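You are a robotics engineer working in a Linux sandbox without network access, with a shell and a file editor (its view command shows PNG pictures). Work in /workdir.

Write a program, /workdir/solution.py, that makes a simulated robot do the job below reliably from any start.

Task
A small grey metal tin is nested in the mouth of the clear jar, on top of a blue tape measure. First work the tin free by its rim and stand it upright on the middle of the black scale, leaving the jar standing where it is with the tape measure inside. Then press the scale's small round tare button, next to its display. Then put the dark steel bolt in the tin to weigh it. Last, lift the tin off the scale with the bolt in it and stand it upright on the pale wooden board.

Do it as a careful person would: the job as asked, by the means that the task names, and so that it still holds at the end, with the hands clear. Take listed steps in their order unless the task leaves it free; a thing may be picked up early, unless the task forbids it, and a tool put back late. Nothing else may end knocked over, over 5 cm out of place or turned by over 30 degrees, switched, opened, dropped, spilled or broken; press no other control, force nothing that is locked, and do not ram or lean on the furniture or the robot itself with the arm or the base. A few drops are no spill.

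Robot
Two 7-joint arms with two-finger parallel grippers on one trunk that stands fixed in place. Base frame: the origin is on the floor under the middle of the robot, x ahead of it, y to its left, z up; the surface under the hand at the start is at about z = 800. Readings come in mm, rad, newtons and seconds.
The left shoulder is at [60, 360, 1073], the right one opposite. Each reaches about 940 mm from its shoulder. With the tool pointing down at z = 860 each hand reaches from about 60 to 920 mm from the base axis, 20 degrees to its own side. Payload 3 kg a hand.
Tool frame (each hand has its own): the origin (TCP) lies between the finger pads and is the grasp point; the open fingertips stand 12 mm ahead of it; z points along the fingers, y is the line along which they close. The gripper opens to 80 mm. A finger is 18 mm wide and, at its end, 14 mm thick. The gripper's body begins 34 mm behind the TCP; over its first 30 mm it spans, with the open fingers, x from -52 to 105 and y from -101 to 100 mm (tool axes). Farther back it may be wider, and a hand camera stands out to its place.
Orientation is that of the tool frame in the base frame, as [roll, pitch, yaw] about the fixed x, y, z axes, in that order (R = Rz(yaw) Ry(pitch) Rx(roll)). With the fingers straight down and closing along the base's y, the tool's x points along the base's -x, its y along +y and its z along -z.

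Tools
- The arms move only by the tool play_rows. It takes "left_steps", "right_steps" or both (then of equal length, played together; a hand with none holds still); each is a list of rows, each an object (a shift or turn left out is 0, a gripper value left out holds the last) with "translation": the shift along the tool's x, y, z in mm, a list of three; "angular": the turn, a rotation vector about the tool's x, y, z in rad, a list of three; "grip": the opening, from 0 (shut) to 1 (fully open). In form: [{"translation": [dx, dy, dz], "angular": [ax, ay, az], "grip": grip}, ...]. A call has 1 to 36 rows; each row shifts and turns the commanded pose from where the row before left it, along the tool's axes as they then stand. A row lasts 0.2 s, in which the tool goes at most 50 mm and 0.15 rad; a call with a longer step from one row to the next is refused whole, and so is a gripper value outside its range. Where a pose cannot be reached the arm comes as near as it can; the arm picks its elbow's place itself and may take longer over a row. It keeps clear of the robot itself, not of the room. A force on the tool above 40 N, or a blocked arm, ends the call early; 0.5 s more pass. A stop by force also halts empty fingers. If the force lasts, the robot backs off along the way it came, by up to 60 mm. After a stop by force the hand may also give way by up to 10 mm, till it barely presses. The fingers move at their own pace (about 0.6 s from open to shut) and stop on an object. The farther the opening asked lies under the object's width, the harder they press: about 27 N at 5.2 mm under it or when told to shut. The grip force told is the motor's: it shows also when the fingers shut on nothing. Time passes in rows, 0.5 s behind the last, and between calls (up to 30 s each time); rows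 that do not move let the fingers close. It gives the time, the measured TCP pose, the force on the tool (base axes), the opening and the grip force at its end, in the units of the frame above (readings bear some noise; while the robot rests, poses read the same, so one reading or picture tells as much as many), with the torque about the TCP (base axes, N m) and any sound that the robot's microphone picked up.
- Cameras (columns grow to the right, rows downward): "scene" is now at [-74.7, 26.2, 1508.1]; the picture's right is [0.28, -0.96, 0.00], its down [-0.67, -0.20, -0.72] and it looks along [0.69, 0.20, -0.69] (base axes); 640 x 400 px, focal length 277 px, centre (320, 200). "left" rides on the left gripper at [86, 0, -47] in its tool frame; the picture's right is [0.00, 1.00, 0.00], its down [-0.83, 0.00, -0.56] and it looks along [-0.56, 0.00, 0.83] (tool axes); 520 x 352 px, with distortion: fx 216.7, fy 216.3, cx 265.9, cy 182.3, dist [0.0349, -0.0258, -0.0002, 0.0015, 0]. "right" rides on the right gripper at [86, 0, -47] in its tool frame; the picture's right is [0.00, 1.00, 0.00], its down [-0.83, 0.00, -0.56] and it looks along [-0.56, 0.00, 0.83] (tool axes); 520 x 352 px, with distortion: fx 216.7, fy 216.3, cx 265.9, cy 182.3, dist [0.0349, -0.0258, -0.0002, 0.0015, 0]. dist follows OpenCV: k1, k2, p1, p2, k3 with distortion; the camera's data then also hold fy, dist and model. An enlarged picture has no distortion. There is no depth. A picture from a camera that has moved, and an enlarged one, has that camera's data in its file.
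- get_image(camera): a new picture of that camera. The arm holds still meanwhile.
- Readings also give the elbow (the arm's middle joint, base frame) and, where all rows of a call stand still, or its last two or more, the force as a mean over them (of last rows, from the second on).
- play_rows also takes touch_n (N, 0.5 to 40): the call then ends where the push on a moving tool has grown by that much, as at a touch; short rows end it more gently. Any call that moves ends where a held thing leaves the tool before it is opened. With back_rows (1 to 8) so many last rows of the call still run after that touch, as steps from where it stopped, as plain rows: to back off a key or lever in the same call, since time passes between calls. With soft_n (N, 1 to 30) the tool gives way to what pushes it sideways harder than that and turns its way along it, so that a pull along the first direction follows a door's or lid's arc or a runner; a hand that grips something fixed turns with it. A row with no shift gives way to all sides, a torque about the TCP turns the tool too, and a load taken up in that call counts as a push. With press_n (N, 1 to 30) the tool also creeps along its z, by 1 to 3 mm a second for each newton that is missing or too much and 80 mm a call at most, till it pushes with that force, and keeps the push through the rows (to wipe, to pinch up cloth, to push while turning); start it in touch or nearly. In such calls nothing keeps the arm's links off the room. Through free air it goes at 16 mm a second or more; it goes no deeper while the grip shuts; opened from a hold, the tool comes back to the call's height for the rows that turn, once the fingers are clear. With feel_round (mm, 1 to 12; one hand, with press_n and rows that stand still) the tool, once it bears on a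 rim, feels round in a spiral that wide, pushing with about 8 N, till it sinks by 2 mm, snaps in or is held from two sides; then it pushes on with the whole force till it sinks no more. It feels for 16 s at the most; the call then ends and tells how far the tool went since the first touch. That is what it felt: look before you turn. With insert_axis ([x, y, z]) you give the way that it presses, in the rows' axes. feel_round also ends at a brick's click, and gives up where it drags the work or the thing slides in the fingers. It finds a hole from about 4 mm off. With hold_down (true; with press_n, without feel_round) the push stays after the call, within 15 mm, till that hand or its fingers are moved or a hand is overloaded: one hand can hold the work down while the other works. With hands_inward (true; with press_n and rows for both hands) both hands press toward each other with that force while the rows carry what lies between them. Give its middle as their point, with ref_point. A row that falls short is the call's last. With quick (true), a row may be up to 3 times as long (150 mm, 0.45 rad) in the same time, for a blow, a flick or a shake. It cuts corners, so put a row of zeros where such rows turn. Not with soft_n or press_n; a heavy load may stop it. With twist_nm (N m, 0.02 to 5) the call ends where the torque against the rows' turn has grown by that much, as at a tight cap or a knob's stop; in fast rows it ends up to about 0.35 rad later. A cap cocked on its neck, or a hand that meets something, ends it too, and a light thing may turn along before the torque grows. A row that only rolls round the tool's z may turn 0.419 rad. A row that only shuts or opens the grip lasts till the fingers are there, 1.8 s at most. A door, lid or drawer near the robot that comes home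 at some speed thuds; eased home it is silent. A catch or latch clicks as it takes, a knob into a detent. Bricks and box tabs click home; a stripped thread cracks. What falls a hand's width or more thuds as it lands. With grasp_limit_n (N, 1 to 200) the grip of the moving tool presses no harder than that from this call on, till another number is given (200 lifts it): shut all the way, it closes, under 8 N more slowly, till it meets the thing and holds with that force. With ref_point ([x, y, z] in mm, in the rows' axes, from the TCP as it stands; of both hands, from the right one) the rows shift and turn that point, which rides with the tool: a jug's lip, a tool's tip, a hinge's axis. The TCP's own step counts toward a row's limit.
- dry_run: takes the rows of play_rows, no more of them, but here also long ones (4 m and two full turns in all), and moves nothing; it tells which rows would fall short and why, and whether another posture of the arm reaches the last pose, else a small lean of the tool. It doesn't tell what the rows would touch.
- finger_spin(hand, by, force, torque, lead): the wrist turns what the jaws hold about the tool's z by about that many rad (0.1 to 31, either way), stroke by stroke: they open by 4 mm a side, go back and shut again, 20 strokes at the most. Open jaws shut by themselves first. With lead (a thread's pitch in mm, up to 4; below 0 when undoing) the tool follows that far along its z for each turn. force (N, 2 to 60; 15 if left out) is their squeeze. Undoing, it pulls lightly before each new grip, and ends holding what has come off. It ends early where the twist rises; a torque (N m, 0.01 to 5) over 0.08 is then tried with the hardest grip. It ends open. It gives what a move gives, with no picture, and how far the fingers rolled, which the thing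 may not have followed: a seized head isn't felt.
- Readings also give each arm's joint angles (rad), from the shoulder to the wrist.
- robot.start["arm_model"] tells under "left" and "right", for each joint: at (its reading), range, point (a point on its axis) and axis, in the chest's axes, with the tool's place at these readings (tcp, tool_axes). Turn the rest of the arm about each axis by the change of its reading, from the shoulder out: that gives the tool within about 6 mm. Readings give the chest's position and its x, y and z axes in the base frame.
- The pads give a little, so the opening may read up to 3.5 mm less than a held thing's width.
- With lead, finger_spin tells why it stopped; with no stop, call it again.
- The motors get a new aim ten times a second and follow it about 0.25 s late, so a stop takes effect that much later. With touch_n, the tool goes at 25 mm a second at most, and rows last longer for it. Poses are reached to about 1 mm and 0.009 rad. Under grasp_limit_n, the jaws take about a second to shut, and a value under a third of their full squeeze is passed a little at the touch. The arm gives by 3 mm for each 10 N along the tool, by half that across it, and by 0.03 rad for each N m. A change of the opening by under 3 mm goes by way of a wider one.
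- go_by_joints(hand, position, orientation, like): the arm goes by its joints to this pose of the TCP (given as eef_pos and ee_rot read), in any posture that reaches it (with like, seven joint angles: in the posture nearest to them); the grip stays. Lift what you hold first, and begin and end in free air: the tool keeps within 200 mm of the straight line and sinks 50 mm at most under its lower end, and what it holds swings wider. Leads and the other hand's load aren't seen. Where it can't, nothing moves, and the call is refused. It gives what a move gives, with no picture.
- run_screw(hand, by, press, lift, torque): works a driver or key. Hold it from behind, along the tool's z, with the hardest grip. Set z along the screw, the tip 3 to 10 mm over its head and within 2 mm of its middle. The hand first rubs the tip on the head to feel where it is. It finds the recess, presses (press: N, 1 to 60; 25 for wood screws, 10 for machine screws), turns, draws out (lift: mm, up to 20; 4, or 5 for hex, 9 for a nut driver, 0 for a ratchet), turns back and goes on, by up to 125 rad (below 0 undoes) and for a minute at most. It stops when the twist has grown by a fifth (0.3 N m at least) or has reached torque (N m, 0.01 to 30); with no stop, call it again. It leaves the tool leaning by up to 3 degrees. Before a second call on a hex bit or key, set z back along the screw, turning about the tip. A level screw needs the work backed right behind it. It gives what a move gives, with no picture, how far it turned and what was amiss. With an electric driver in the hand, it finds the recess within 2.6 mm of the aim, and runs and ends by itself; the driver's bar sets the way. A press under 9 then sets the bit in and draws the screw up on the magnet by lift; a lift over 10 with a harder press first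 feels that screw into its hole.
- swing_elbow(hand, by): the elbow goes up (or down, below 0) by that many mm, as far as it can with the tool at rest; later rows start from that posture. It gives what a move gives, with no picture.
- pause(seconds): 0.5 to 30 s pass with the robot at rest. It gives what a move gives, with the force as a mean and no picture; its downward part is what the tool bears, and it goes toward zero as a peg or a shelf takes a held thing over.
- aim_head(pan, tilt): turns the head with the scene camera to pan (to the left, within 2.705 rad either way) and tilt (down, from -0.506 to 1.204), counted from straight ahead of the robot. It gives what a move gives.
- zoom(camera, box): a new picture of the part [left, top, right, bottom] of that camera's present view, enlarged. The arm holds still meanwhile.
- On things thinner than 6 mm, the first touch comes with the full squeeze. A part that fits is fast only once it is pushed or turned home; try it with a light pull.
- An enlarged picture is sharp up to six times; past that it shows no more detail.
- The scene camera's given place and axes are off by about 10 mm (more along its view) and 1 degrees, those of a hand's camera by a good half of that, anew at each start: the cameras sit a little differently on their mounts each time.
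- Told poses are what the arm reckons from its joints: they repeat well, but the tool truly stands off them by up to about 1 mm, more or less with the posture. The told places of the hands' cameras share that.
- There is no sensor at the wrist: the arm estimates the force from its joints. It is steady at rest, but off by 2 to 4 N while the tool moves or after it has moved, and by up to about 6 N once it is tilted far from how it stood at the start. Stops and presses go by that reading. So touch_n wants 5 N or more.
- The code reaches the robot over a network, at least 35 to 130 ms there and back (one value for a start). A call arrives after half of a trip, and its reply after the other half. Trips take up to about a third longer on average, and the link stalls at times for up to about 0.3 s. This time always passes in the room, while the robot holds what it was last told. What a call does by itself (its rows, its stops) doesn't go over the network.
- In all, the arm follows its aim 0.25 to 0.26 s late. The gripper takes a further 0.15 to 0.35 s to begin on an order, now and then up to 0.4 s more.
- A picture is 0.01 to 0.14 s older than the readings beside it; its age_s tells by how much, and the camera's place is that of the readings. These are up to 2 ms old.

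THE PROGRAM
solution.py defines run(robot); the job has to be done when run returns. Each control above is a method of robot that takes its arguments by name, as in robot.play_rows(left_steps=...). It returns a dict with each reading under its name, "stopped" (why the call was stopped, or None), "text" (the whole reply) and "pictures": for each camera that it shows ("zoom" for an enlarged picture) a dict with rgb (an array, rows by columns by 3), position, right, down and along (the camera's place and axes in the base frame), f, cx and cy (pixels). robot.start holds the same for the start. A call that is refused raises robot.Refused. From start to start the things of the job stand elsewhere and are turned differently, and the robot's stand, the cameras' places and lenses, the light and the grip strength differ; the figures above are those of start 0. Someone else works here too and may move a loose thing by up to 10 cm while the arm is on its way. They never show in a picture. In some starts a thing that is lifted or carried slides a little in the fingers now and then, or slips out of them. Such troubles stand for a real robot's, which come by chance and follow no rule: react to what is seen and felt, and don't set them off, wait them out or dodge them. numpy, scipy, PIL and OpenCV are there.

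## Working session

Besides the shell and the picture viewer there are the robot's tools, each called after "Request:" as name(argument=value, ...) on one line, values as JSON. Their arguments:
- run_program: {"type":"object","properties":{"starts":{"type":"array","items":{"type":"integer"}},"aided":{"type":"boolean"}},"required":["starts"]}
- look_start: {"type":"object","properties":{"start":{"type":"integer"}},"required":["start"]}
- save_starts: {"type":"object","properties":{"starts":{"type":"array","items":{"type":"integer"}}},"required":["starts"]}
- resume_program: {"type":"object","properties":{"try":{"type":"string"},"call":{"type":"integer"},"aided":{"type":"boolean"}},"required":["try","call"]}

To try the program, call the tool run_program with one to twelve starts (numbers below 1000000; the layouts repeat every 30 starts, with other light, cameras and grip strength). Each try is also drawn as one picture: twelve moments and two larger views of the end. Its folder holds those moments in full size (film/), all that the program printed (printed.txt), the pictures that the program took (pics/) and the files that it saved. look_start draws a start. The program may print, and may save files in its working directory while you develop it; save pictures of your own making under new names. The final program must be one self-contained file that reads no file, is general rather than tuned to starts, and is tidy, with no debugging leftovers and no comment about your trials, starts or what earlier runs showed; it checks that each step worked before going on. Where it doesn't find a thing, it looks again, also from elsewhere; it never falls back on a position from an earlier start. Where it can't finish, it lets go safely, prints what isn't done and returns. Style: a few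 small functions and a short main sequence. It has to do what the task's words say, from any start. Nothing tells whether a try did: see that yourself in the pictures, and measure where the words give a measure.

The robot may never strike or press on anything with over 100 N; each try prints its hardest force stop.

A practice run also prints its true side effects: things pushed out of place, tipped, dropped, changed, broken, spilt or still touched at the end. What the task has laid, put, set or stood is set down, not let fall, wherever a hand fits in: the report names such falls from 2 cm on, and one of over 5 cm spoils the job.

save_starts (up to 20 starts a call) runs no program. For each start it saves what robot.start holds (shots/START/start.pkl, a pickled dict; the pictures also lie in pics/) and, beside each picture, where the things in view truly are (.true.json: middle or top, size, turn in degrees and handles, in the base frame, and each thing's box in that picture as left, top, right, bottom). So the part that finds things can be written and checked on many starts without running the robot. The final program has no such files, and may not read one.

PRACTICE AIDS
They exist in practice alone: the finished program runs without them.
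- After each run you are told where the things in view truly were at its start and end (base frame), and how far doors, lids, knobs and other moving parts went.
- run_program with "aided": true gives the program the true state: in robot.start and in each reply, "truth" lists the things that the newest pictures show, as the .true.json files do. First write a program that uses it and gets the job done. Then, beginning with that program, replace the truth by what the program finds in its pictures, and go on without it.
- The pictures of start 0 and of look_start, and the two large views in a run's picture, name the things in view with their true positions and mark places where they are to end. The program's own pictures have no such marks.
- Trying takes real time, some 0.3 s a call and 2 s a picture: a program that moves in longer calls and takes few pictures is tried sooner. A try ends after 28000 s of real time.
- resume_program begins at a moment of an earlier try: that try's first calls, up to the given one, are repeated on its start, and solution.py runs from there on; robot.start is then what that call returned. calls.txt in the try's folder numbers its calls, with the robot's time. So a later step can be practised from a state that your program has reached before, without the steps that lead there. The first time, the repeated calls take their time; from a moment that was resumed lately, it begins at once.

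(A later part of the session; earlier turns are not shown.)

```bash
cd /workdir; ls; ls dev runs; cat dev/base2.py; cat dev/ex3.py
```

```text
dev
pics
runs
shots
solution.py
start0
viz
dev:
base.py
base2.py
dump.py
ex1.py
ex2.py
ex3.py
ex4.py
kin.py
mont.py

runs:
003_start0
004_start0
005_start0
006_start0
007_start0
008_start0
009_start1
009_start10
009_start11
009_start12
009_start2
009_start3
009_start4
009_start5
009_start6
009_start7
009_start8
009_start9
import pickle, time
import numpy as np, cv2
from scipy.spatial.transform import Rotation as Rot
np.set_printoptions(precision=1, suppress=True, linewidth=200)
UP = np.array([0, 0, 1.])
CAM = np.array([86, 0, -47.])
def tool(h, tilt):
    return Rot.from_euler('ZY', [h, -tilt], degrees=True).as_matrix() @ np.diag([1., -1, -1])
def rz(a): return Rot.from_euler('z', a, degrees=True).as_matrix()
def flat(h): return np.array([np.cos(np.radians(h)), np.sin(np.radians(h)), 0])
class Arm:
    def __init__(s, robot, name):
        s.robot, s.name, s.last = robot, name, robot.start
        s.side = 1 if name == 'left' else -1
        s.shoulder = np.array([60, 360 * s.side, 1073.])
    def pose(s):
        return np.array(s.last[s.name + '_eef_pos']), Rot.from_euler('xyz', s.last[s.name + '_ee_rot']).as_matrix()
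    def width(s): return s.last[s.name + '_grip_width']
    def az(s, p): return np.degrees(np.arctan2(p[1] - s.shoulder[1], p[0] - s.shoulder[0]))
    def heading(s, R):
        lo = -s.side * 75
        return (np.degrees(np.arctan2(R[1, 1], R[0, 1])) + 90 - lo) % 360 + lo
    def play(s, rows, **kw):
        s.last = s.robot.play_rows(**{s.name + '_steps': rows}, **kw)
        r, n = s.last, s.name
        print(f"t={r['t']} {n} pos={r[n+'_eef_pos']} F={r[n+'_ft_force']} w={r[n+'_grip_width']} gf={r[n+'_gripper_force']} q={np.round(r[n+'_joint angles'],2).tolist()} stop={(r['stopped'] or '')[:110]}", [l for l in r['text'].split('\n') if not l.startswith(('left_', 'right_', 'chest', 'head', 't:', 'stopped', 'left joints', 'right joints'))])
        return s.last
    def rows(s, p, R, step=30, turn=0.13, grip=None):
        p0, R0 = s.pose()
        dh = s.heading(R) - s.heading(R0)
        rv = Rot.from_matrix(R0.T @ rz(-dh) @ R).as_rotvec()
        n = int(max(1, np.ceil(np.linalg.norm(p - p0) / step), np.ceil((np.linalg.norm(rv) + abs(np.radians(dh))) / turn)))
        Rs = [rz(dh * i / n) @ R0 @ Rot.from_rotvec(rv * i / n).as_matrix() for i in range(n + 1)]
        out = []
        for a, b in zip(Rs, Rs[1:]):
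            row = {'translation': (a.T @ (p - p0) / n).tolist(), 'angular': Rot.from_matrix(a.T @ b).as_rotvec().tolist()}
            if grip is not None: row['grip'] = grip / 80
            out.append(row)
        return out
    def go(s, p, R=None, step=30, grip=None, **kw):
        R = s.pose()[1] if R is None else R
        rows = s.rows(np.array(p, float), R, step, grip=grip)
        for k in range(0, len(rows), 36):
            r = s.play(rows[k:k + 36], **kw)
            if r['stopped']: break
        p1, R1 = s.pose()
        e = p1 - p, np.degrees(Rot.from_matrix(R1 @ R.T).as_rotvec())
        if np.linalg.norm(e[0]) > 2 or np.linalg.norm(e[1]) > 1: print('   ERR', *e)
        return r
    def reach(s, p, R):
        rows = s.rows(np.array(p, float), R, 200, 0.6)
        return s.robot.dry_run(**{s.name + '_steps': rows})['text']
    def grip(s, w, **kw):
        return s.play([{'grip': w / 80}], **kw)
    def over(s, P, D, h=None, tilt=34, **kw):
        R = tool(s.az(P) if h is None else h, tilt)
        along = R @ np.array([-0.5622, 0, 0.827])
        return s.go(np.array(P) - along * D - R @ CAM, R, step=40, **kw)
N = [0]
TRUTH = {}
def keep(r):
    for t in r.get('truth', []):
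        o = TRUTH.get(t['name'])
        if o and 'centre' in t and t['name'] in ('cage base board', 'kitchen scale', 'brush jar', 'bolt', 'water bottle') and np.linalg.norm(np.subtract(o['centre'], t['centre'])) > 3: print('MOVED', t['name'], o['centre'], t['centre'], o['yaw'], t['yaw'])
        TRUTH[t['name']] = t
def snap(robot, cam, tag, box=None, arm=None):
    r = robot.get_image(camera=cam) if box is None else robot.zoom(camera=cam, box=[float(b) for b in box])
    pic = r['pictures'][cam if box is None else 'zoom']
    keep(r)
    N[0] += 1
    pickle.dump({'pic': pic, 'cam': cam, 'truth': dict(TRUTH), 'pose': arm.pose() if arm else None, 'w': arm.width() if arm else None}, open(f'{N[0]:02d}_{tag}.pkl', 'wb'))
    return pic
def zoomat(arm, tag, P, half):
    p, R = arm.pose()
    d = R.T @ (np.array(P) - p) - CAM
    z = d @ [-0.5622, 0, 0.827]
    u, v = 265.9 + 216.7 * d[1] / z, 182.3 + 216.7 * (d @ [-0.827, 0, -0.5622]) / z
    hv = min(175, 216.7 * half / z); hu = hv * 520 / 352
    u = np.clip(u, hu, 520 - hu); v = np.clip(v, hv, 352 - hv)
    return snap(arm.robot, arm.name, tag, [u - hu, v - hv, u + hu, v + hv], arm)
def T(name, key='centre'): return np.array(TRUTH[name][key], float)
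def carry_tin(R, get_target, tag, tilt):
    for attempt in range(3):
        top = T('small tin') + UP * 35
        R.over(top, 190, grip=40)
        zoomat(R, tag + '_tinA', top, 90)
        top = T('small tin') + UP * 35
        R.over(top, 170, tilt=10)
        zoomat(R, tag + '_tinB', top, 70)
        t = TRUTH['small tin']; print(t)
        if t['tilt'] > 20: print('TIPPED'); return False
        top = T('small tin') + UP * 35 + (np.array([-2, 4, 3.]) if t['tilt'] > 4 else 0)
        Ro = tool(R.az(top), tilt)
        g = top + Ro[:, 1] * 36 - UP * (6 if t['tilt'] > 4 else 13)
        R.go(g + UP * 35, Ro)
        zoomat(R, tag + '_tinC', top, 70)
        R.go(g, Ro, step=5, touch_n=8)
        R.grip(0)
        lift = 70 if t['tilt'] > 4 else 25
        r = R.go(g + UP * lift, Ro, step=10)
        zoomat(R, tag + '_held1', top + UP * lift, 70); print(TRUTH['small tin'])
        if R.width() < 1.5: print('LOST'); R.grip(40); R.go(R.pose()[0] + UP * 120); snap(R.robot, 'right', 'lost', arm=R); print(TRUTH['small tin']); continue
        tg = get_target()
        Rt = tool(R.az(tg), tilt)
        off = Rt @ Ro.T @ (g - top) + UP * 70
        p = tg + off
        R.go([p[0], p[1], R.pose()[0][2]], Rt, step=25)
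        snap(R.robot, 'right', tag + '_held2', arm=R); print(TRUTH['small tin'])
        if R.width() < 1.5: print('LOST'); R.grip(40); R.go(R.pose()[0] + UP * 120); snap(R.robot, 'right', 'lost', arm=R); print(TRUTH['small tin']); continue
        tg = get_target(); p = tg + off
        R.go(p + UP * 15, Rt, step=15)
        R.go(p - UP * 4, Rt, step=2, touch_n=6)
        R.grip(24)
        R.go(R.pose()[0] + UP * 50, Rt, step=15)
        zoomat(R, tag + '_set', tg + UP * 70, 70); print('SET', TRUTH['small tin'], tg)
        return True

def plan_bolt(L):
    b = T('bolt'); ax = TRUTH['bolt']['yaw'] + 90; az = L.az(b)
    d = (ax - az + 90) % 180 - 90
    cands = []
    for h in np.r_[az + d, az + d + 180, az + d - 180, az + np.arange(-20, 61, 10)]:
        if not -27 < h - az < 65: continue
        mis = abs((h - ax + 90) % 180 - 90)
        for tilt in (35,):
            cands.append((mis + .01 * abs(h - az), h, tilt))
    for mis, h, tilt in sorted(cands):
        txt = L.reach(b + UP * 5, tool(h, tilt))
        print('  cand', round(mis), round(h - az), txt)
        if 'every row is in reach' in txt: return mis, h, tilt

def run(robot):
    L, R = Arm(robot, 'left'), Arm(robot, 'right')
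    keep(robot.start)
    for c in ('left', 'right'): pickle.dump({'pic': robot.start['pictures'][c], 'cam': c, 'truth': dict(TRUTH), 'pose': (L if c == 'left' else R).pose(), 'w': 80}, open(f'00_cal_{c}.pkl', 'wb'))
    robot.aim_head(pan=0., tilt=0.72)
    snap(robot, 'scene', 'scenez', [200, 125, 440, 275])
    park = {L: [480, 420, 1120], R: [480, -420, 1120]}
    for A, B, c in ((L, R, [760, 130, 800]), (R, L, [730, -100, 800])):
        B.go(park[B], tool(180 - B.side * 90, 0), step=45)
        for k, (h, tilt, D) in enumerate([(180, 10, 380), (180 - A.side * 90, 20, 380), (A.az(c), 34, 400)]):
            A.over(c, D, h, tilt)
            snap(robot, A.name, f'cal_{A.name}', arm=A)
            if k == 2: zoomat(A, f'survey_{A.name}', c, 200)
    if not carry_tin(R, lambda: T('kitchen scale pan', 'top'), 'a', 28): return
    R.go(R.pose()[0] + UP * 80)
    R.go(park[R], tool(270, 0), step=45)
    btn = T('kitchen scale tare button') + UP * 2
    L.over(T('kitchen scale'), 300, h=0, grip=0)
    zoomat(L, 'scaleA', T('kitchen scale'), 140)
    Ro = tool(0, 25)
    btn = T('kitchen scale tare button') + UP * 2
    g = btn - Ro @ [-7.5, 0, 11.5]
    L.go(g + UP * 60, Ro)
    zoomat(L, 'scaleB', btn + [10, 30, 0], 60)
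    L.go(g + UP * 8, Ro)
    L.go(g - UP * 8, Ro, step=1.5, touch_n=6)
    L.go(g + UP * 60, Ro)
    zoomat(L, 'scaleC', btn + [10, 30, 0], 60)
    L.go(g + UP * 160, Ro)
    for attempt in range(4):
        b = T('bolt')
        L.over(b, 300, grip=50)
        zoomat(L, 'boltA', b + [10, 15, 0], 130)
        plan = plan_bolt(L)
        if plan is None: print('NOPLAN'); return
        mis, h, tilt = plan
        b = T('bolt'); Ro = tool(h, tilt)
        L.go(b + UP * 110, Ro, grip=30 if mis < 15 else 56)
        zoomat(L, 'boltB', b, 60)
        if np.linalg.norm(b - T('bolt')) > 5: continue
        headfar = flat(TRUTH['bolt']['yaw'] + 90) @ flat(h) > 0; print('headfar', headfar)
        g = b - flat(h) * ((13 if headfar else 7) if mis < 15 else 0); g[2] = 800.
        g = g - Ro @ [-7.5, 0, 11.5]
        L.go(g + UP * 12, Ro, step=20, touch_n=12)
        L.go(g - UP * 5, Ro, step=1.5, touch_n=5)
        print('table at', L.pose()[0] - g)
        L.go(np.r_[g[:2], L.pose()[0][2] + 2], Ro)
        L.grip(0)
        if mis >= 15:
            L.grip(30); L.go(g + UP * 110, Ro); snap(robot, 'left', 'boltN', arm=L); continue
        L.go(g + UP * 140, Ro, step=20)
        zoomat(L, 'boltD', b + UP * 140, 45); print(TRUTH['bolt'])
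        if L.width() < 3: print('LOST'); snap(robot, 'left', 'lost', arm=L); print(TRUTH['bolt']); continue
        top = T('small tin') + UP * 35
        Ri = tool(L.az(top) + 70, -10)
        L.go(top + UP * 90, tool(L.az(top) + 70, 10))
        zoomat(L, 'boltE', top, 70)
        top = T('small tin') + UP * 35
        p = top + Ri[:, 2] * 20
        L.go(p + UP * 75, Ri)
        if L.width() < 3: print('LOST'); snap(robot, 'left', 'lost', arm=L); print(TRUTH['bolt']); continue
        L.go(p + UP * 15, Ri, step=10, touch_n=8)
        L.go(p, Ri, step=2, touch_n=5)
        pass
        L.grip(L.width() + 6)
        L.go(p + UP * 70, Ri, step=10)
        L.over(top, 190, grip=50)
        zoomat(L, 'boltG', top, 110); print('after release', TRUTH['bolt'], TRUTH['small tin'])
        break
    L.go(park[L], tool(90, 0), step=45)
    R.over(T('cage base board'), 330)
    zoomat(R, 'board', T('cage base board'), 190)
    if not carry_tin(R, lambda: T('cage base board') + UP * 8, 'b', 25): return
    R.go(R.pose()[0] + UP * 80)
    R.go(park[R], tool(270, 0), step=45)
    snap(robot, 'scene', 'end', [200, 125, 440, 275])
```

```bash
cd /workdir; cat dev/kin.py; cat dev/dump.py; ls runs/009_start2; cat runs/009_start2/printed.txt | cut -c1-260 | tail -80
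```

```text
import numpy as np, pickle
from scipy.spatial.transform import Rotation as Rot
from scipy.optimize import least_squares
d=pickle.load(open('/workdir/shots/0/start.pkl','rb'))
M=d['arm_model']; CH=np.array(d['chest position'])
def fk(h,q):
    m=M[h]; R=np.eye(3); t=np.zeros(3); pts=[]
    for a,p,q0,qi in zip(m['axis'],m['point'],m['at'],q):
        a=np.array(a);p=np.array(p)
        pts.append(R@p+t+CH)
        Ri=Rot.from_rotvec(a/np.linalg.norm(a)*(qi-q0)).as_matrix()
        t=t+R@(p-Ri@p); R=R@Ri
    return R@np.array(m['tcp'])+t+CH, R@np.array(m['tool_axes']).T, np.array(pts)
def ik(h,p,R,q0=None):
    m=M[h]; q0=np.array(m['at'] if q0 is None else q0); lo,hi=np.array(m['range']).T
    def res(q):
        P,Q,_=fk(h,q)
        return np.r_[P-p,200*Rot.from_matrix(Q@R.T).as_rotvec(),0.3*(q-q0)]
    r=least_squares(res,np.clip(q0,lo+.06,hi-.06),bounds=(lo+.05,hi-.05))
    return r.x,np.linalg.norm(r.fun[:6])
def ori(yaw,tilt=0,roll=0):
    return Rot.from_euler('ZYX',[yaw,-tilt,roll],degrees=True).as_matrix()@np.diag([-1.,1,-1])
if __name__=='__main__':
    np.set_printoptions(precision=2,suppress=True)
    print(ori(0,30))
    for h,p in [('right',(860,-130,930)),('right',(860,-80,930)),('right',(718,210,875)),('right',(668,210,875)),('left',(900,100,812)),('left',(860,0,812)),('left',(718,110,860)),('left',(860,-130,880)),('right',(540,-300,875))]:
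        sh=np.array([60,360 if h=='left' else -360]); az=np.degrees(np.arctan2(p[1]-sh[1],p[0]-sh[0]))
        for tilt in (0,15,25,35,45):
            q,e=ik(h,np.array(p),ori(az,tilt))
            print(h,p,round(az),tilt,round(e,1),q)
import sys,pickle,cv2,numpy as np
out=sys.argv[1]; cols=int(sys.argv[2]); fs=sys.argv[3:]
ims=[]
W=int(1560/cols); H=int(W*353/520)
for f in fs:
    d=pickle.load(open(f,'rb')); i=np.ascontiguousarray(d['pic']['rgb'][:,:,::-1])
    i=cv2.resize(i,(W,int(W*i.shape[0]/i.shape[1])),interpolation=cv2.INTER_AREA)
    c=np.zeros((H,W,3),np.uint8); h=min(H,i.shape[0]); c[:h]=i[:h]
    cv2.putText(c,'/'.join(f.split('/')[-2:])[4:-4],(3,14),0,0.45,(0,255,255),1); ims.append(c)
while len(ims)%cols: ims.append(np.zeros_like(ims[0]))
cv2.imwrite(out,np.vstack([np.hstack(ims[i:i+cols]) for i in range(0,len(ims),cols)]))
00_cal_left.pkl
00_cal_right.pkl
01_scenez.pkl
02_cal_left.pkl
03_cal_left.pkl
04_cal_left.pkl
05_survey_left.pkl
06_cal_right.pkl
07_cal_right.pkl
08_cal_right.pkl
09_survey_right.pkl
10_a_tinA.pkl
11_a_tinB.pkl
12_a_tinC.pkl
13_a_held1.pkl
14_a_held2.pkl
15_a_set.pkl
16_scaleA.pkl
17_scaleB.pkl
18_scaleC.pkl
19_boltA.pkl
20_boltB.pkl
21_boltD.pkl
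22_lost.pkl
23_boltA.pkl
24_boltB.pkl
25_boltD.pkl
26_lost.pkl
27_boltA.pkl
28_boltB.pkl
29_boltD.pkl
30_lost.pkl
31_boltA.pkl
32_boltB.pkl
33_boltD.pkl
34_lost.pkl
35_board.pkl
36_b_tinA.pkl
37_b_tinB.pkl
38_b_tinC.pkl
39_b_held1.pkl
40_b_held2.pkl
41_b_set.pkl
42_end.pkl
calls.txt
film
film.png
pics
printed.txt
solution.py
t=77.3 left pos=[818.2, 165.2, 833.8] F=[0.0, 1.7, -0.2] w=30.2 gf=0.1 q=[0.03, 0.91, 0.2, 1.51, -1.08, 0.21, -2.09] stop= ['the left forearm leant on something, up to 30 N']
   ERR [ 2.6 -0.2  8.1] [ 0.  -0.7 -0. ]
t=78.6 left pos=[820.0, 163.2, 835.5] F=[0.7, 1.8, 0.1] w=30.2 gf=0.0 q=[0.04, 0.91, 0.19, 1.51, -1.08, 0.21, -2.08] stop=stopped in row 4 (left hand): the arm was blocked (forearm on something outside); the commanded pose is now th ['the left forearm leant on
   ERR [ 4.4 -2.2 26.8] [-0.1 -1.1  0. ]
table at [ 4.4 -2.2 21.8]
t=79.5 left pos=[814.7, 166.4, 836.1] F=[0.2, 0.2, 0.2] w=30.2 gf=0.1 q=[0.02, 0.89, 0.22, 1.53, -1.06, 0.22, -2.11] stop= ['the left forearm leant on something, up to 9 N', 'hardest press of base, trunk or arm so far: 45 N', 'stops so far: 1']
t=80.7 left pos=[814.8, 166.4, 836.1] F=[0.3, -0.3, -0.2] w=0.0 gf=31.2 q=[0.02, 0.89, 0.22, 1.53, -1.06, 0.22, -2.11] stop= ['hardest press of base, trunk or arm so far: 45 N', 'stops so far: 1']
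t=82.6 left pos=[815.1, 165.4, 953.0] F=[-0.2, 0.6, -0.3] w=0.0 gf=30.7 q=[-0.11, 0.69, 0.4, 1.62, -0.89, 0.38, -2.31] stop= ['hardest press of base, trunk or arm so far: 45 N', 'stops so far: 1']
{'name': 'bolt', 'centre': [823.0, 165.0, 806.0], 'size': [16.0, 50.0, 14.0], 'yaw': 87.0, 'tilt': 4, 'foot_top_z': [797.0, 814.0]}
LOST
{'name': 'bolt', 'centre': [823.0, 165.0, 806.0], 'size': [16.0, 50.0, 14.0], 'yaw': 87.0, 'tilt': 4, 'foot_top_z': [797.0, 814.0]}
t=84.4 left pos=[780.7, 174.9, 1018.4] F=[0.3, 2.4, 0.9] w=49.7 gf=0.0 q=[-0.34, 0.54, 0.63, 1.79, -0.72, 0.38, -2.65] stop= ['hardest press of base, trunk or arm so far: 45 N', 'stops so far: 1']
  cand 0 11 every row is in reach
t=86.1 left pos=[822.8, 165.0, 916.0] F=[-0.3, 1.0, 0.0] w=29.8 gf=0.0 q=[-0.06, 0.77, 0.34, 1.57, -0.93, 0.33, -2.26] stop= ['hardest press of base, trunk or arm so far: 45 N', 'stops so far: 1']
headfar False
t=90.3 left pos=[817.7, 163.0, 833.8] F=[0.8, 2.1, 0.0] w=29.8 gf=0.1 q=[0.04, 0.91, 0.19, 1.51, -1.05, 0.2, -2.1] stop= ['the left forearm leant on something, up to 28 N', 'hardest press of base, trunk or arm so far: 45 N', 'stops so far: 1']
   ERR [ 2.1 -2.4  8.1] [-0.4 -0.6 -0.2]
t=91.5 left pos=[819.8, 161.7, 835.9] F=[-0.1, 1.6, 0.6] w=29.8 gf=0.1 q=[0.04, 0.91, 0.19, 1.51, -1.06, 0.2, -2.09] stop=stopped in row 3 (left hand): the arm was blocked (forearm on something outside); the commanded pose is now th ['the left forearm leant on
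   ERR [ 4.2 -3.7 27.2] [-0.5 -1.  -0.2]
table at [ 4.2 -3.7 22.2]
t=92.3 left pos=[814.6, 166.1, 836.0] F=[1.2, 1.6, 1.0] w=29.8 gf=0.2 q=[0.03, 0.89, 0.2, 1.53, -1.05, 0.21, -2.11] stop= ['the left forearm leant on something, up to 9 N', 'hardest press of base, trunk or arm so far: 45 N', 'stops so far: 2']
   ERR [-1.   0.7 -1.9] [ 0.  -0.  -0.2]
t=93.5 left pos=[814.7, 166.3, 836.0] F=[0.3, 1.8, 1.1] w=0.0 gf=32.7 q=[0.03, 0.89, 0.2, 1.53, -1.05, 0.22, -2.11] stop= ['hardest press of base, trunk or arm so far: 45 N', 'stops so far: 2']
t=95.3 left pos=[815.9, 165.6, 952.6] F=[1.6, 1.4, 1.8] w=0.0 gf=32.2 q=[-0.09, 0.69, 0.38, 1.61, -0.88, 0.38, -2.31] stop= ['hardest press of base, trunk or arm so far: 45 N', 'stops so far: 2']
{'name': 'bolt', 'centre': [823.0, 165.0, 806.0], 'size': [16.0, 50.0, 14.0], 'yaw': 87.0, 'tilt': 4, 'foot_top_z': [797.0, 814.0]}
LOST
{'name': 'bolt', 'centre': [823.0, 165.0, 806.0], 'size': [16.0, 50.0, 14.0], 'yaw': 87.0, 'tilt': 4, 'foot_top_z': [797.0, 814.0]}
t=96.9 left pos=[780.7, 175.1, 1019.4] F=[0.3, 1.5, 0.2] w=50.0 gf=0.0 q=[-0.34, 0.54, 0.64, 1.79, -0.7, 0.37, -2.68] stop= ['hardest press of base, trunk or arm so far: 45 N', 'stops so far: 2']
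  cand 0 11 every row is in reach
t=98.6 left pos=[823.0, 165.6, 915.4] F=[1.8, 1.7, -1.0] w=30.0 gf=0.1 q=[-0.05, 0.77, 0.32, 1.57, -0.92, 0.33, -2.26] stop= ['hardest press of base, trunk or arm so far: 45 N', 'stops so far: 2']
headfar False
t=102.9 left pos=[816.7, 163.4, 834.1] F=[0.3, 1.4, 0.4] w=30.0 gf=0.0 q=[0.05, 0.9, 0.18, 1.52, -1.04, 0.2, -2.09] stop= ['the left forearm leant on something, up to 24 N', 'hardest press of base, trunk or arm so far: 45 N', 'stops so far: 2']
   ERR [ 1.1 -2.   8.4] [-0.3 -0.5  0.1]
t=104.1 left pos=[819.4, 161.7, 836.9] F=[0.5, 0.7, 2.1] w=30.0 gf=0.0 q=[0.06, 0.9, 0.17, 1.51, -1.05, 0.19, -2.08] stop=stopped in row 4 (left hand): the arm was blocked (forearm on something outside); the commanded pose is now th ['the left forearm leant on
   ERR [ 3.8 -3.7 28.2] [-0.5 -1.2  0.1]
table at [ 3.8 -3.7 23.2]
t=104.9 left pos=[814.7, 166.8, 835.7] F=[0.1, 0.8, -0.3] w=30.0 gf=0.0 q=[0.03, 0.89, 0.2, 1.53, -1.02, 0.22, -2.13] stop= ['the left forearm leant on something, up to 20 N', 'hardest press of base, trunk or arm so far: 46 N', 'stops so far: 3']
   ERR [-0.9  1.4 -3.2] [0.1 0.5 0.2]
t=106.1 left pos=[814.6, 166.6, 835.9] F=[0.2, 0.7, 0.3] w=0.0 gf=32.3 q=[0.03, 0.89, 0.2, 1.53, -1.02, 0.22, -2.13] stop= ['hardest press of base, trunk or arm so far: 46 N', 'stops so far: 3']
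t=107.9 left pos=[814.9, 165.0, 953.9] F=[0.8, 1.7, -0.3] w=0.0 gf=32.2 q=[-0.08, 0.68, 0.37, 1.62, -0.88, 0.36, -2.3] stop= ['hardest press of base, trunk or arm so far: 46 N', 'stops so far: 3']
{'name': 'bolt', 'centre': [823.0, 165.0, 806.0], 'size': [16.0, 50.0, 14.0], 'yaw': 87.0, 'tilt': 4, 'foot_top_z': [797.0, 814.0]}
LOST
{'name': 'bolt', 'centre': [823.0, 165.0, 806.0], 'size': [16.0, 50.0, 14.0], 'yaw': 87.0, 'tilt': 4, 'foot_top_z': [797.0, 814.0]}
t=109.6 left pos=[780.7, 176.1, 1018.5] F=[0.8, -0.3, 1.0] w=50.4 gf=0.2 q=[-0.34, 0.54, 0.63, 1.79, -0.69, 0.37, -2.69] stop= ['hardest press of base, trunk or arm so far: 46 N', 'stops so far: 3']
  cand 0 11 every row is in reach
t=111.1 left pos=[823.1, 165.3, 916.8] F=[-0.8, 2.5, 0.7] w=30.4 gf=0.2 q=[-0.05, 0.77, 0.32, 1.57, -0.9, 0.33, -2.28] stop= ['hardest press of base, trunk or arm so far: 46 N', 'stops so far: 3']
headfar False
t=115.4 left pos=[817.2, 162.9, 834.3] F=[-2.2, 3.5, 0.6] w=30.4 gf=0.1 q=[0.06, 0.9, 0.17, 1.52, -1.03, 0.2, -2.1] stop= ['the left forearm leant on something, up to 32 N', 'hardest press of base, trunk or arm so far: 46 N', 'stops so far: 3']
   ERR [ 1.6 -2.5  8.6] [-0.1 -0.5  0.3]
t=116.5 left pos=[819.4, 162.6, 836.6] F=[0.9, 1.0, 0.2] w=30.4 gf=0.1 q=[0.06, 0.9, 0.16, 1.51, -1.03, 0.2, -2.09] stop=stopped in row 3 (left hand): the arm was blocked (forearm on something outside); the commanded pose is now th ['the left forearm leant on 
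   ERR [ 3.8 -2.8 27.9] [-0.2 -0.9  0.3]
table at [ 3.8 -2.8 22.9]
t=117.5 left pos=[814.9, 165.9, 836.3] F=[1.4, 2.4, 0.0] w=30.4 gf=0.0 q=[0.04, 0.89, 0.2, 1.54, -1.01, 0.22, -2.14] stop= ['the left forearm leant on something, up to 9 N', 'hardest press of base, trunk or arm so far: 46 N', 'stops so far: 4']
   ERR [-0.7  0.5 -2.3] [-0.1  0.4 -0.1]
t=118.7 left pos=[814.9, 165.8, 836.0] F=[1.4, 1.7, 0.1] w=0.0 gf=29.7 q=[0.04, 0.89, 0.2, 1.54, -1.01, 0.22, -2.14] stop= ['hardest press of base, trunk or arm so far: 46 N', 'stops so far: 4']
t=120.5 left pos=[815.1, 165.3, 953.7] F=[-0.1, 1.4, -0.9] w=0.0 gf=29.6 q=[-0.08, 0.68, 0.36, 1.62, -0.87, 0.36, -2.31] stop= ['hardest press of base, trunk or arm so far: 46 N', 'stops so far: 4']
{'name': 'bolt', 'centre': [823.0, 165.0, 806.0], 'size': [16.0, 50.0, 14.0], 'yaw': 87.0, 'tilt': 4, 'foot_top_z': [797.0, 814.0]}
LOST
{'name': 'bolt', 'centre': [823.0, 165.0, 806.0], 'size': [16.0, 50.0, 14.0], 'yaw': 87.0, 'tilt': 4, 'foot_top_z': [797.0, 814.0]}
t=124.8 left pos=[480.1, 418.7, 1120.5] F=[1.1, 1.2, 1.5] w=0.0 gf=29.4 q=[-0.31, -0.42, 0.16, 2.37, 0.06, 1.19, -1.76] stop= ['hardest press of base, trunk or arm so far: 46 N', 'stops so far: 4']
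t=129.4 right pos=[539.6, -204.7, 1050.0] F=[-0.1, -2.1, 1.0] w=23.5 gf=0.1 q=[0.48, -0.27, -0.2, 2.67, -0.2, 0.15, -2.99] stop= ['hardest press of base, trunk or arm so far: 46 N', 'stops so far: 4']
t=132.8 right pos=[594.2, 181.6, 990.8] F=[-0.4, -0.8, 1.2] w=39.5 gf=0.0 q=[0.68, 0.53, 0.11, 1.77, -0.14, 0.26, -3.04] stop= ['hardest press of base, trunk or arm so far: 46 N', 'stops so far: 4']
t=134.5 right pos=[620.2, 207.8, 982.2] F=[-1.8, 0.9, 0.6] w=39.5 gf=0.2 q=[0.71, 0.82, 0.13, 1.12, -0.12, 1.04, -3.09] stop= ['hardest press of base, trunk or arm so far: 46 N', 'stops so far: 4']
{'name': 'small tin', 'centre': [625.0, 213.0, 853.0], 'size': [74.0, 74.0, 70.0], 'yaw': -67.0, 'tilt': 0, 'foot_top_z': [818.0, 888.0]}
t=136.5 right pos=[650.7, 188.5, 909.5] F=[-1.0, 0.5, 0.7] w=39.5 gf=0.2 q=[0.66, 0.81, 0.11, 1.42, -0.1, 0.48, -3.14] stop= ['hardest press of base, trunk or arm so far: 46 N', 'stops so far: 4']
t=138.6 right pos=[650.7, 187.1, 875.5] F=[-1.0, 1.3, 0.9] w=39.5 gf=0.1 q=[0.66, 0.87, 0.11, 1.42, -0.12, 0.43, -3.13] stop= ['hardest press of base, trunk or arm so far: 46 N', 'stops so far: 4']
t=139.8 right pos=[650.5, 187.4, 875.1] F=[-1.2, 1.4, 0.5] w=4.6 gf=41.5 q=[0.66, 0.87, 0.11, 1.42, -0.12, 0.42, -3.13] stop= ['hardest press of base, trunk or arm so far: 46 N', 'stops so far: 4']
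t=141.1 right pos=[650.1, 187.1, 899.8] F=[-1.2, 1.3, 0.6] w=4.6 gf=42.0 q=[0.65, 0.83, 0.12, 1.43, -0.12, 0.46, -3.13] stop= ['hardest press of base, trunk or arm so far: 46 N', 'stops so far: 4']
{'name': 'small tin', 'centre': [627.0, 212.0, 878.0], 'size': [74.0, 74.0, 70.0], 'yaw': -69.0, 'tilt': 0, 'foot_top_z': [843.0, 913.0]}
t=145.2 right pos=[593.4, -224.4, 898.6] F=[-1.3, 0.4, 0.8] w=1.6 gf=42.0 q=[0.05, 0.22, 0.2, 2.5, 0.02, -0.01, -3.26] stop= ['hardest press of base, trunk or arm so far: 46 N', 'stops so far: 4']
{'name': 'small tin', 'centre': [586.0, -191.0, 850.0], 'size': [74.0, 74.0, 70.0], 'yaw': -84.0, 'tilt': 0, 'foot_top_z': [815.0, 885.0]}
t=146.1 right pos=[593.6, -224.2, 897.2] F=[-1.2, -3.2, 21.0] w=1.6 gf=42.0 q=[0.12, 0.22, 0.12, 2.5, -0.01, -0.02, -3.21] stop= ['hardest press of base, trunk or arm so far: 46 N', 'stops so far: 4']
   ERR [ 1.4  0.  10.2] [-0.2 -0.5 -0.4]
t=147.6 right pos=[593.5, -223.7, 895.0] F=[-1.0, -0.8, 3.2] w=1.6 gf=42.0 q=[0.11, 0.23, 0.13, 2.5, -0.01, -0.02, -3.21] stop=stopped in row 5 (right hand): the force on the tool changed by as much as was asked; the commanded pose now l ['hardest press of bas
   ERR [ 1.3  0.5 27. ] [-0.1 -0.3 -0.4]
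t=148.8 right pos=[592.3, -223.8, 895.1] F=[-1.1, -0.9, 0.7] w=23.6 gf=0.0 q=[0.1, 0.22, 0.14, 2.5, -0.01, -0.01, -3.21] stop= ['hardest press of base, trunk or arm so far: 46 N', 'stops so far: 4']
t=150.2 right pos=[592.3, -224.0, 944.3] F=[-0.4, 0.6, -0.6] w=23.6 gf=0.0 q=[0.02, 0.1, 0.24, 2.5, 0.06, 0.12, -3.27] stop= ['hardest press of base, trunk or arm so far: 46 N', 'stops so far: 4']
SET {'name': 'small tin', 'centre': [584.0, -190.0, 850.0], 'size': [74.0, 74.0, 70.0], 'yaw': -85.0, 'tilt': 0, 'foot_top_z': [815.0, 885.0]} [ 581. -190.  815.]
t=151.5 right pos=[591.6, -224.3, 1025.3] F=[0.5, 1.3, 0.0] w=23.6 gf=0.0 q=[0.01, -0.09, 0.25, 2.46, 0.13, 0.33, -3.32] stop= ['hardest press of base, trunk or arm so far: 46 N', 'stops so far: 4']
t=155.6 right pos=[480.6, -420.2, 1119.5] F=[-0.5, 0.9, 0.0] w=23.6 gf=0.0 q=[-0.39, -0.42, 0.22, 2.37, 0.1, 1.18, -1.79] stop= ['hardest press of base, trunk or arm so far: 46 N', 'stops so far: 4']
```

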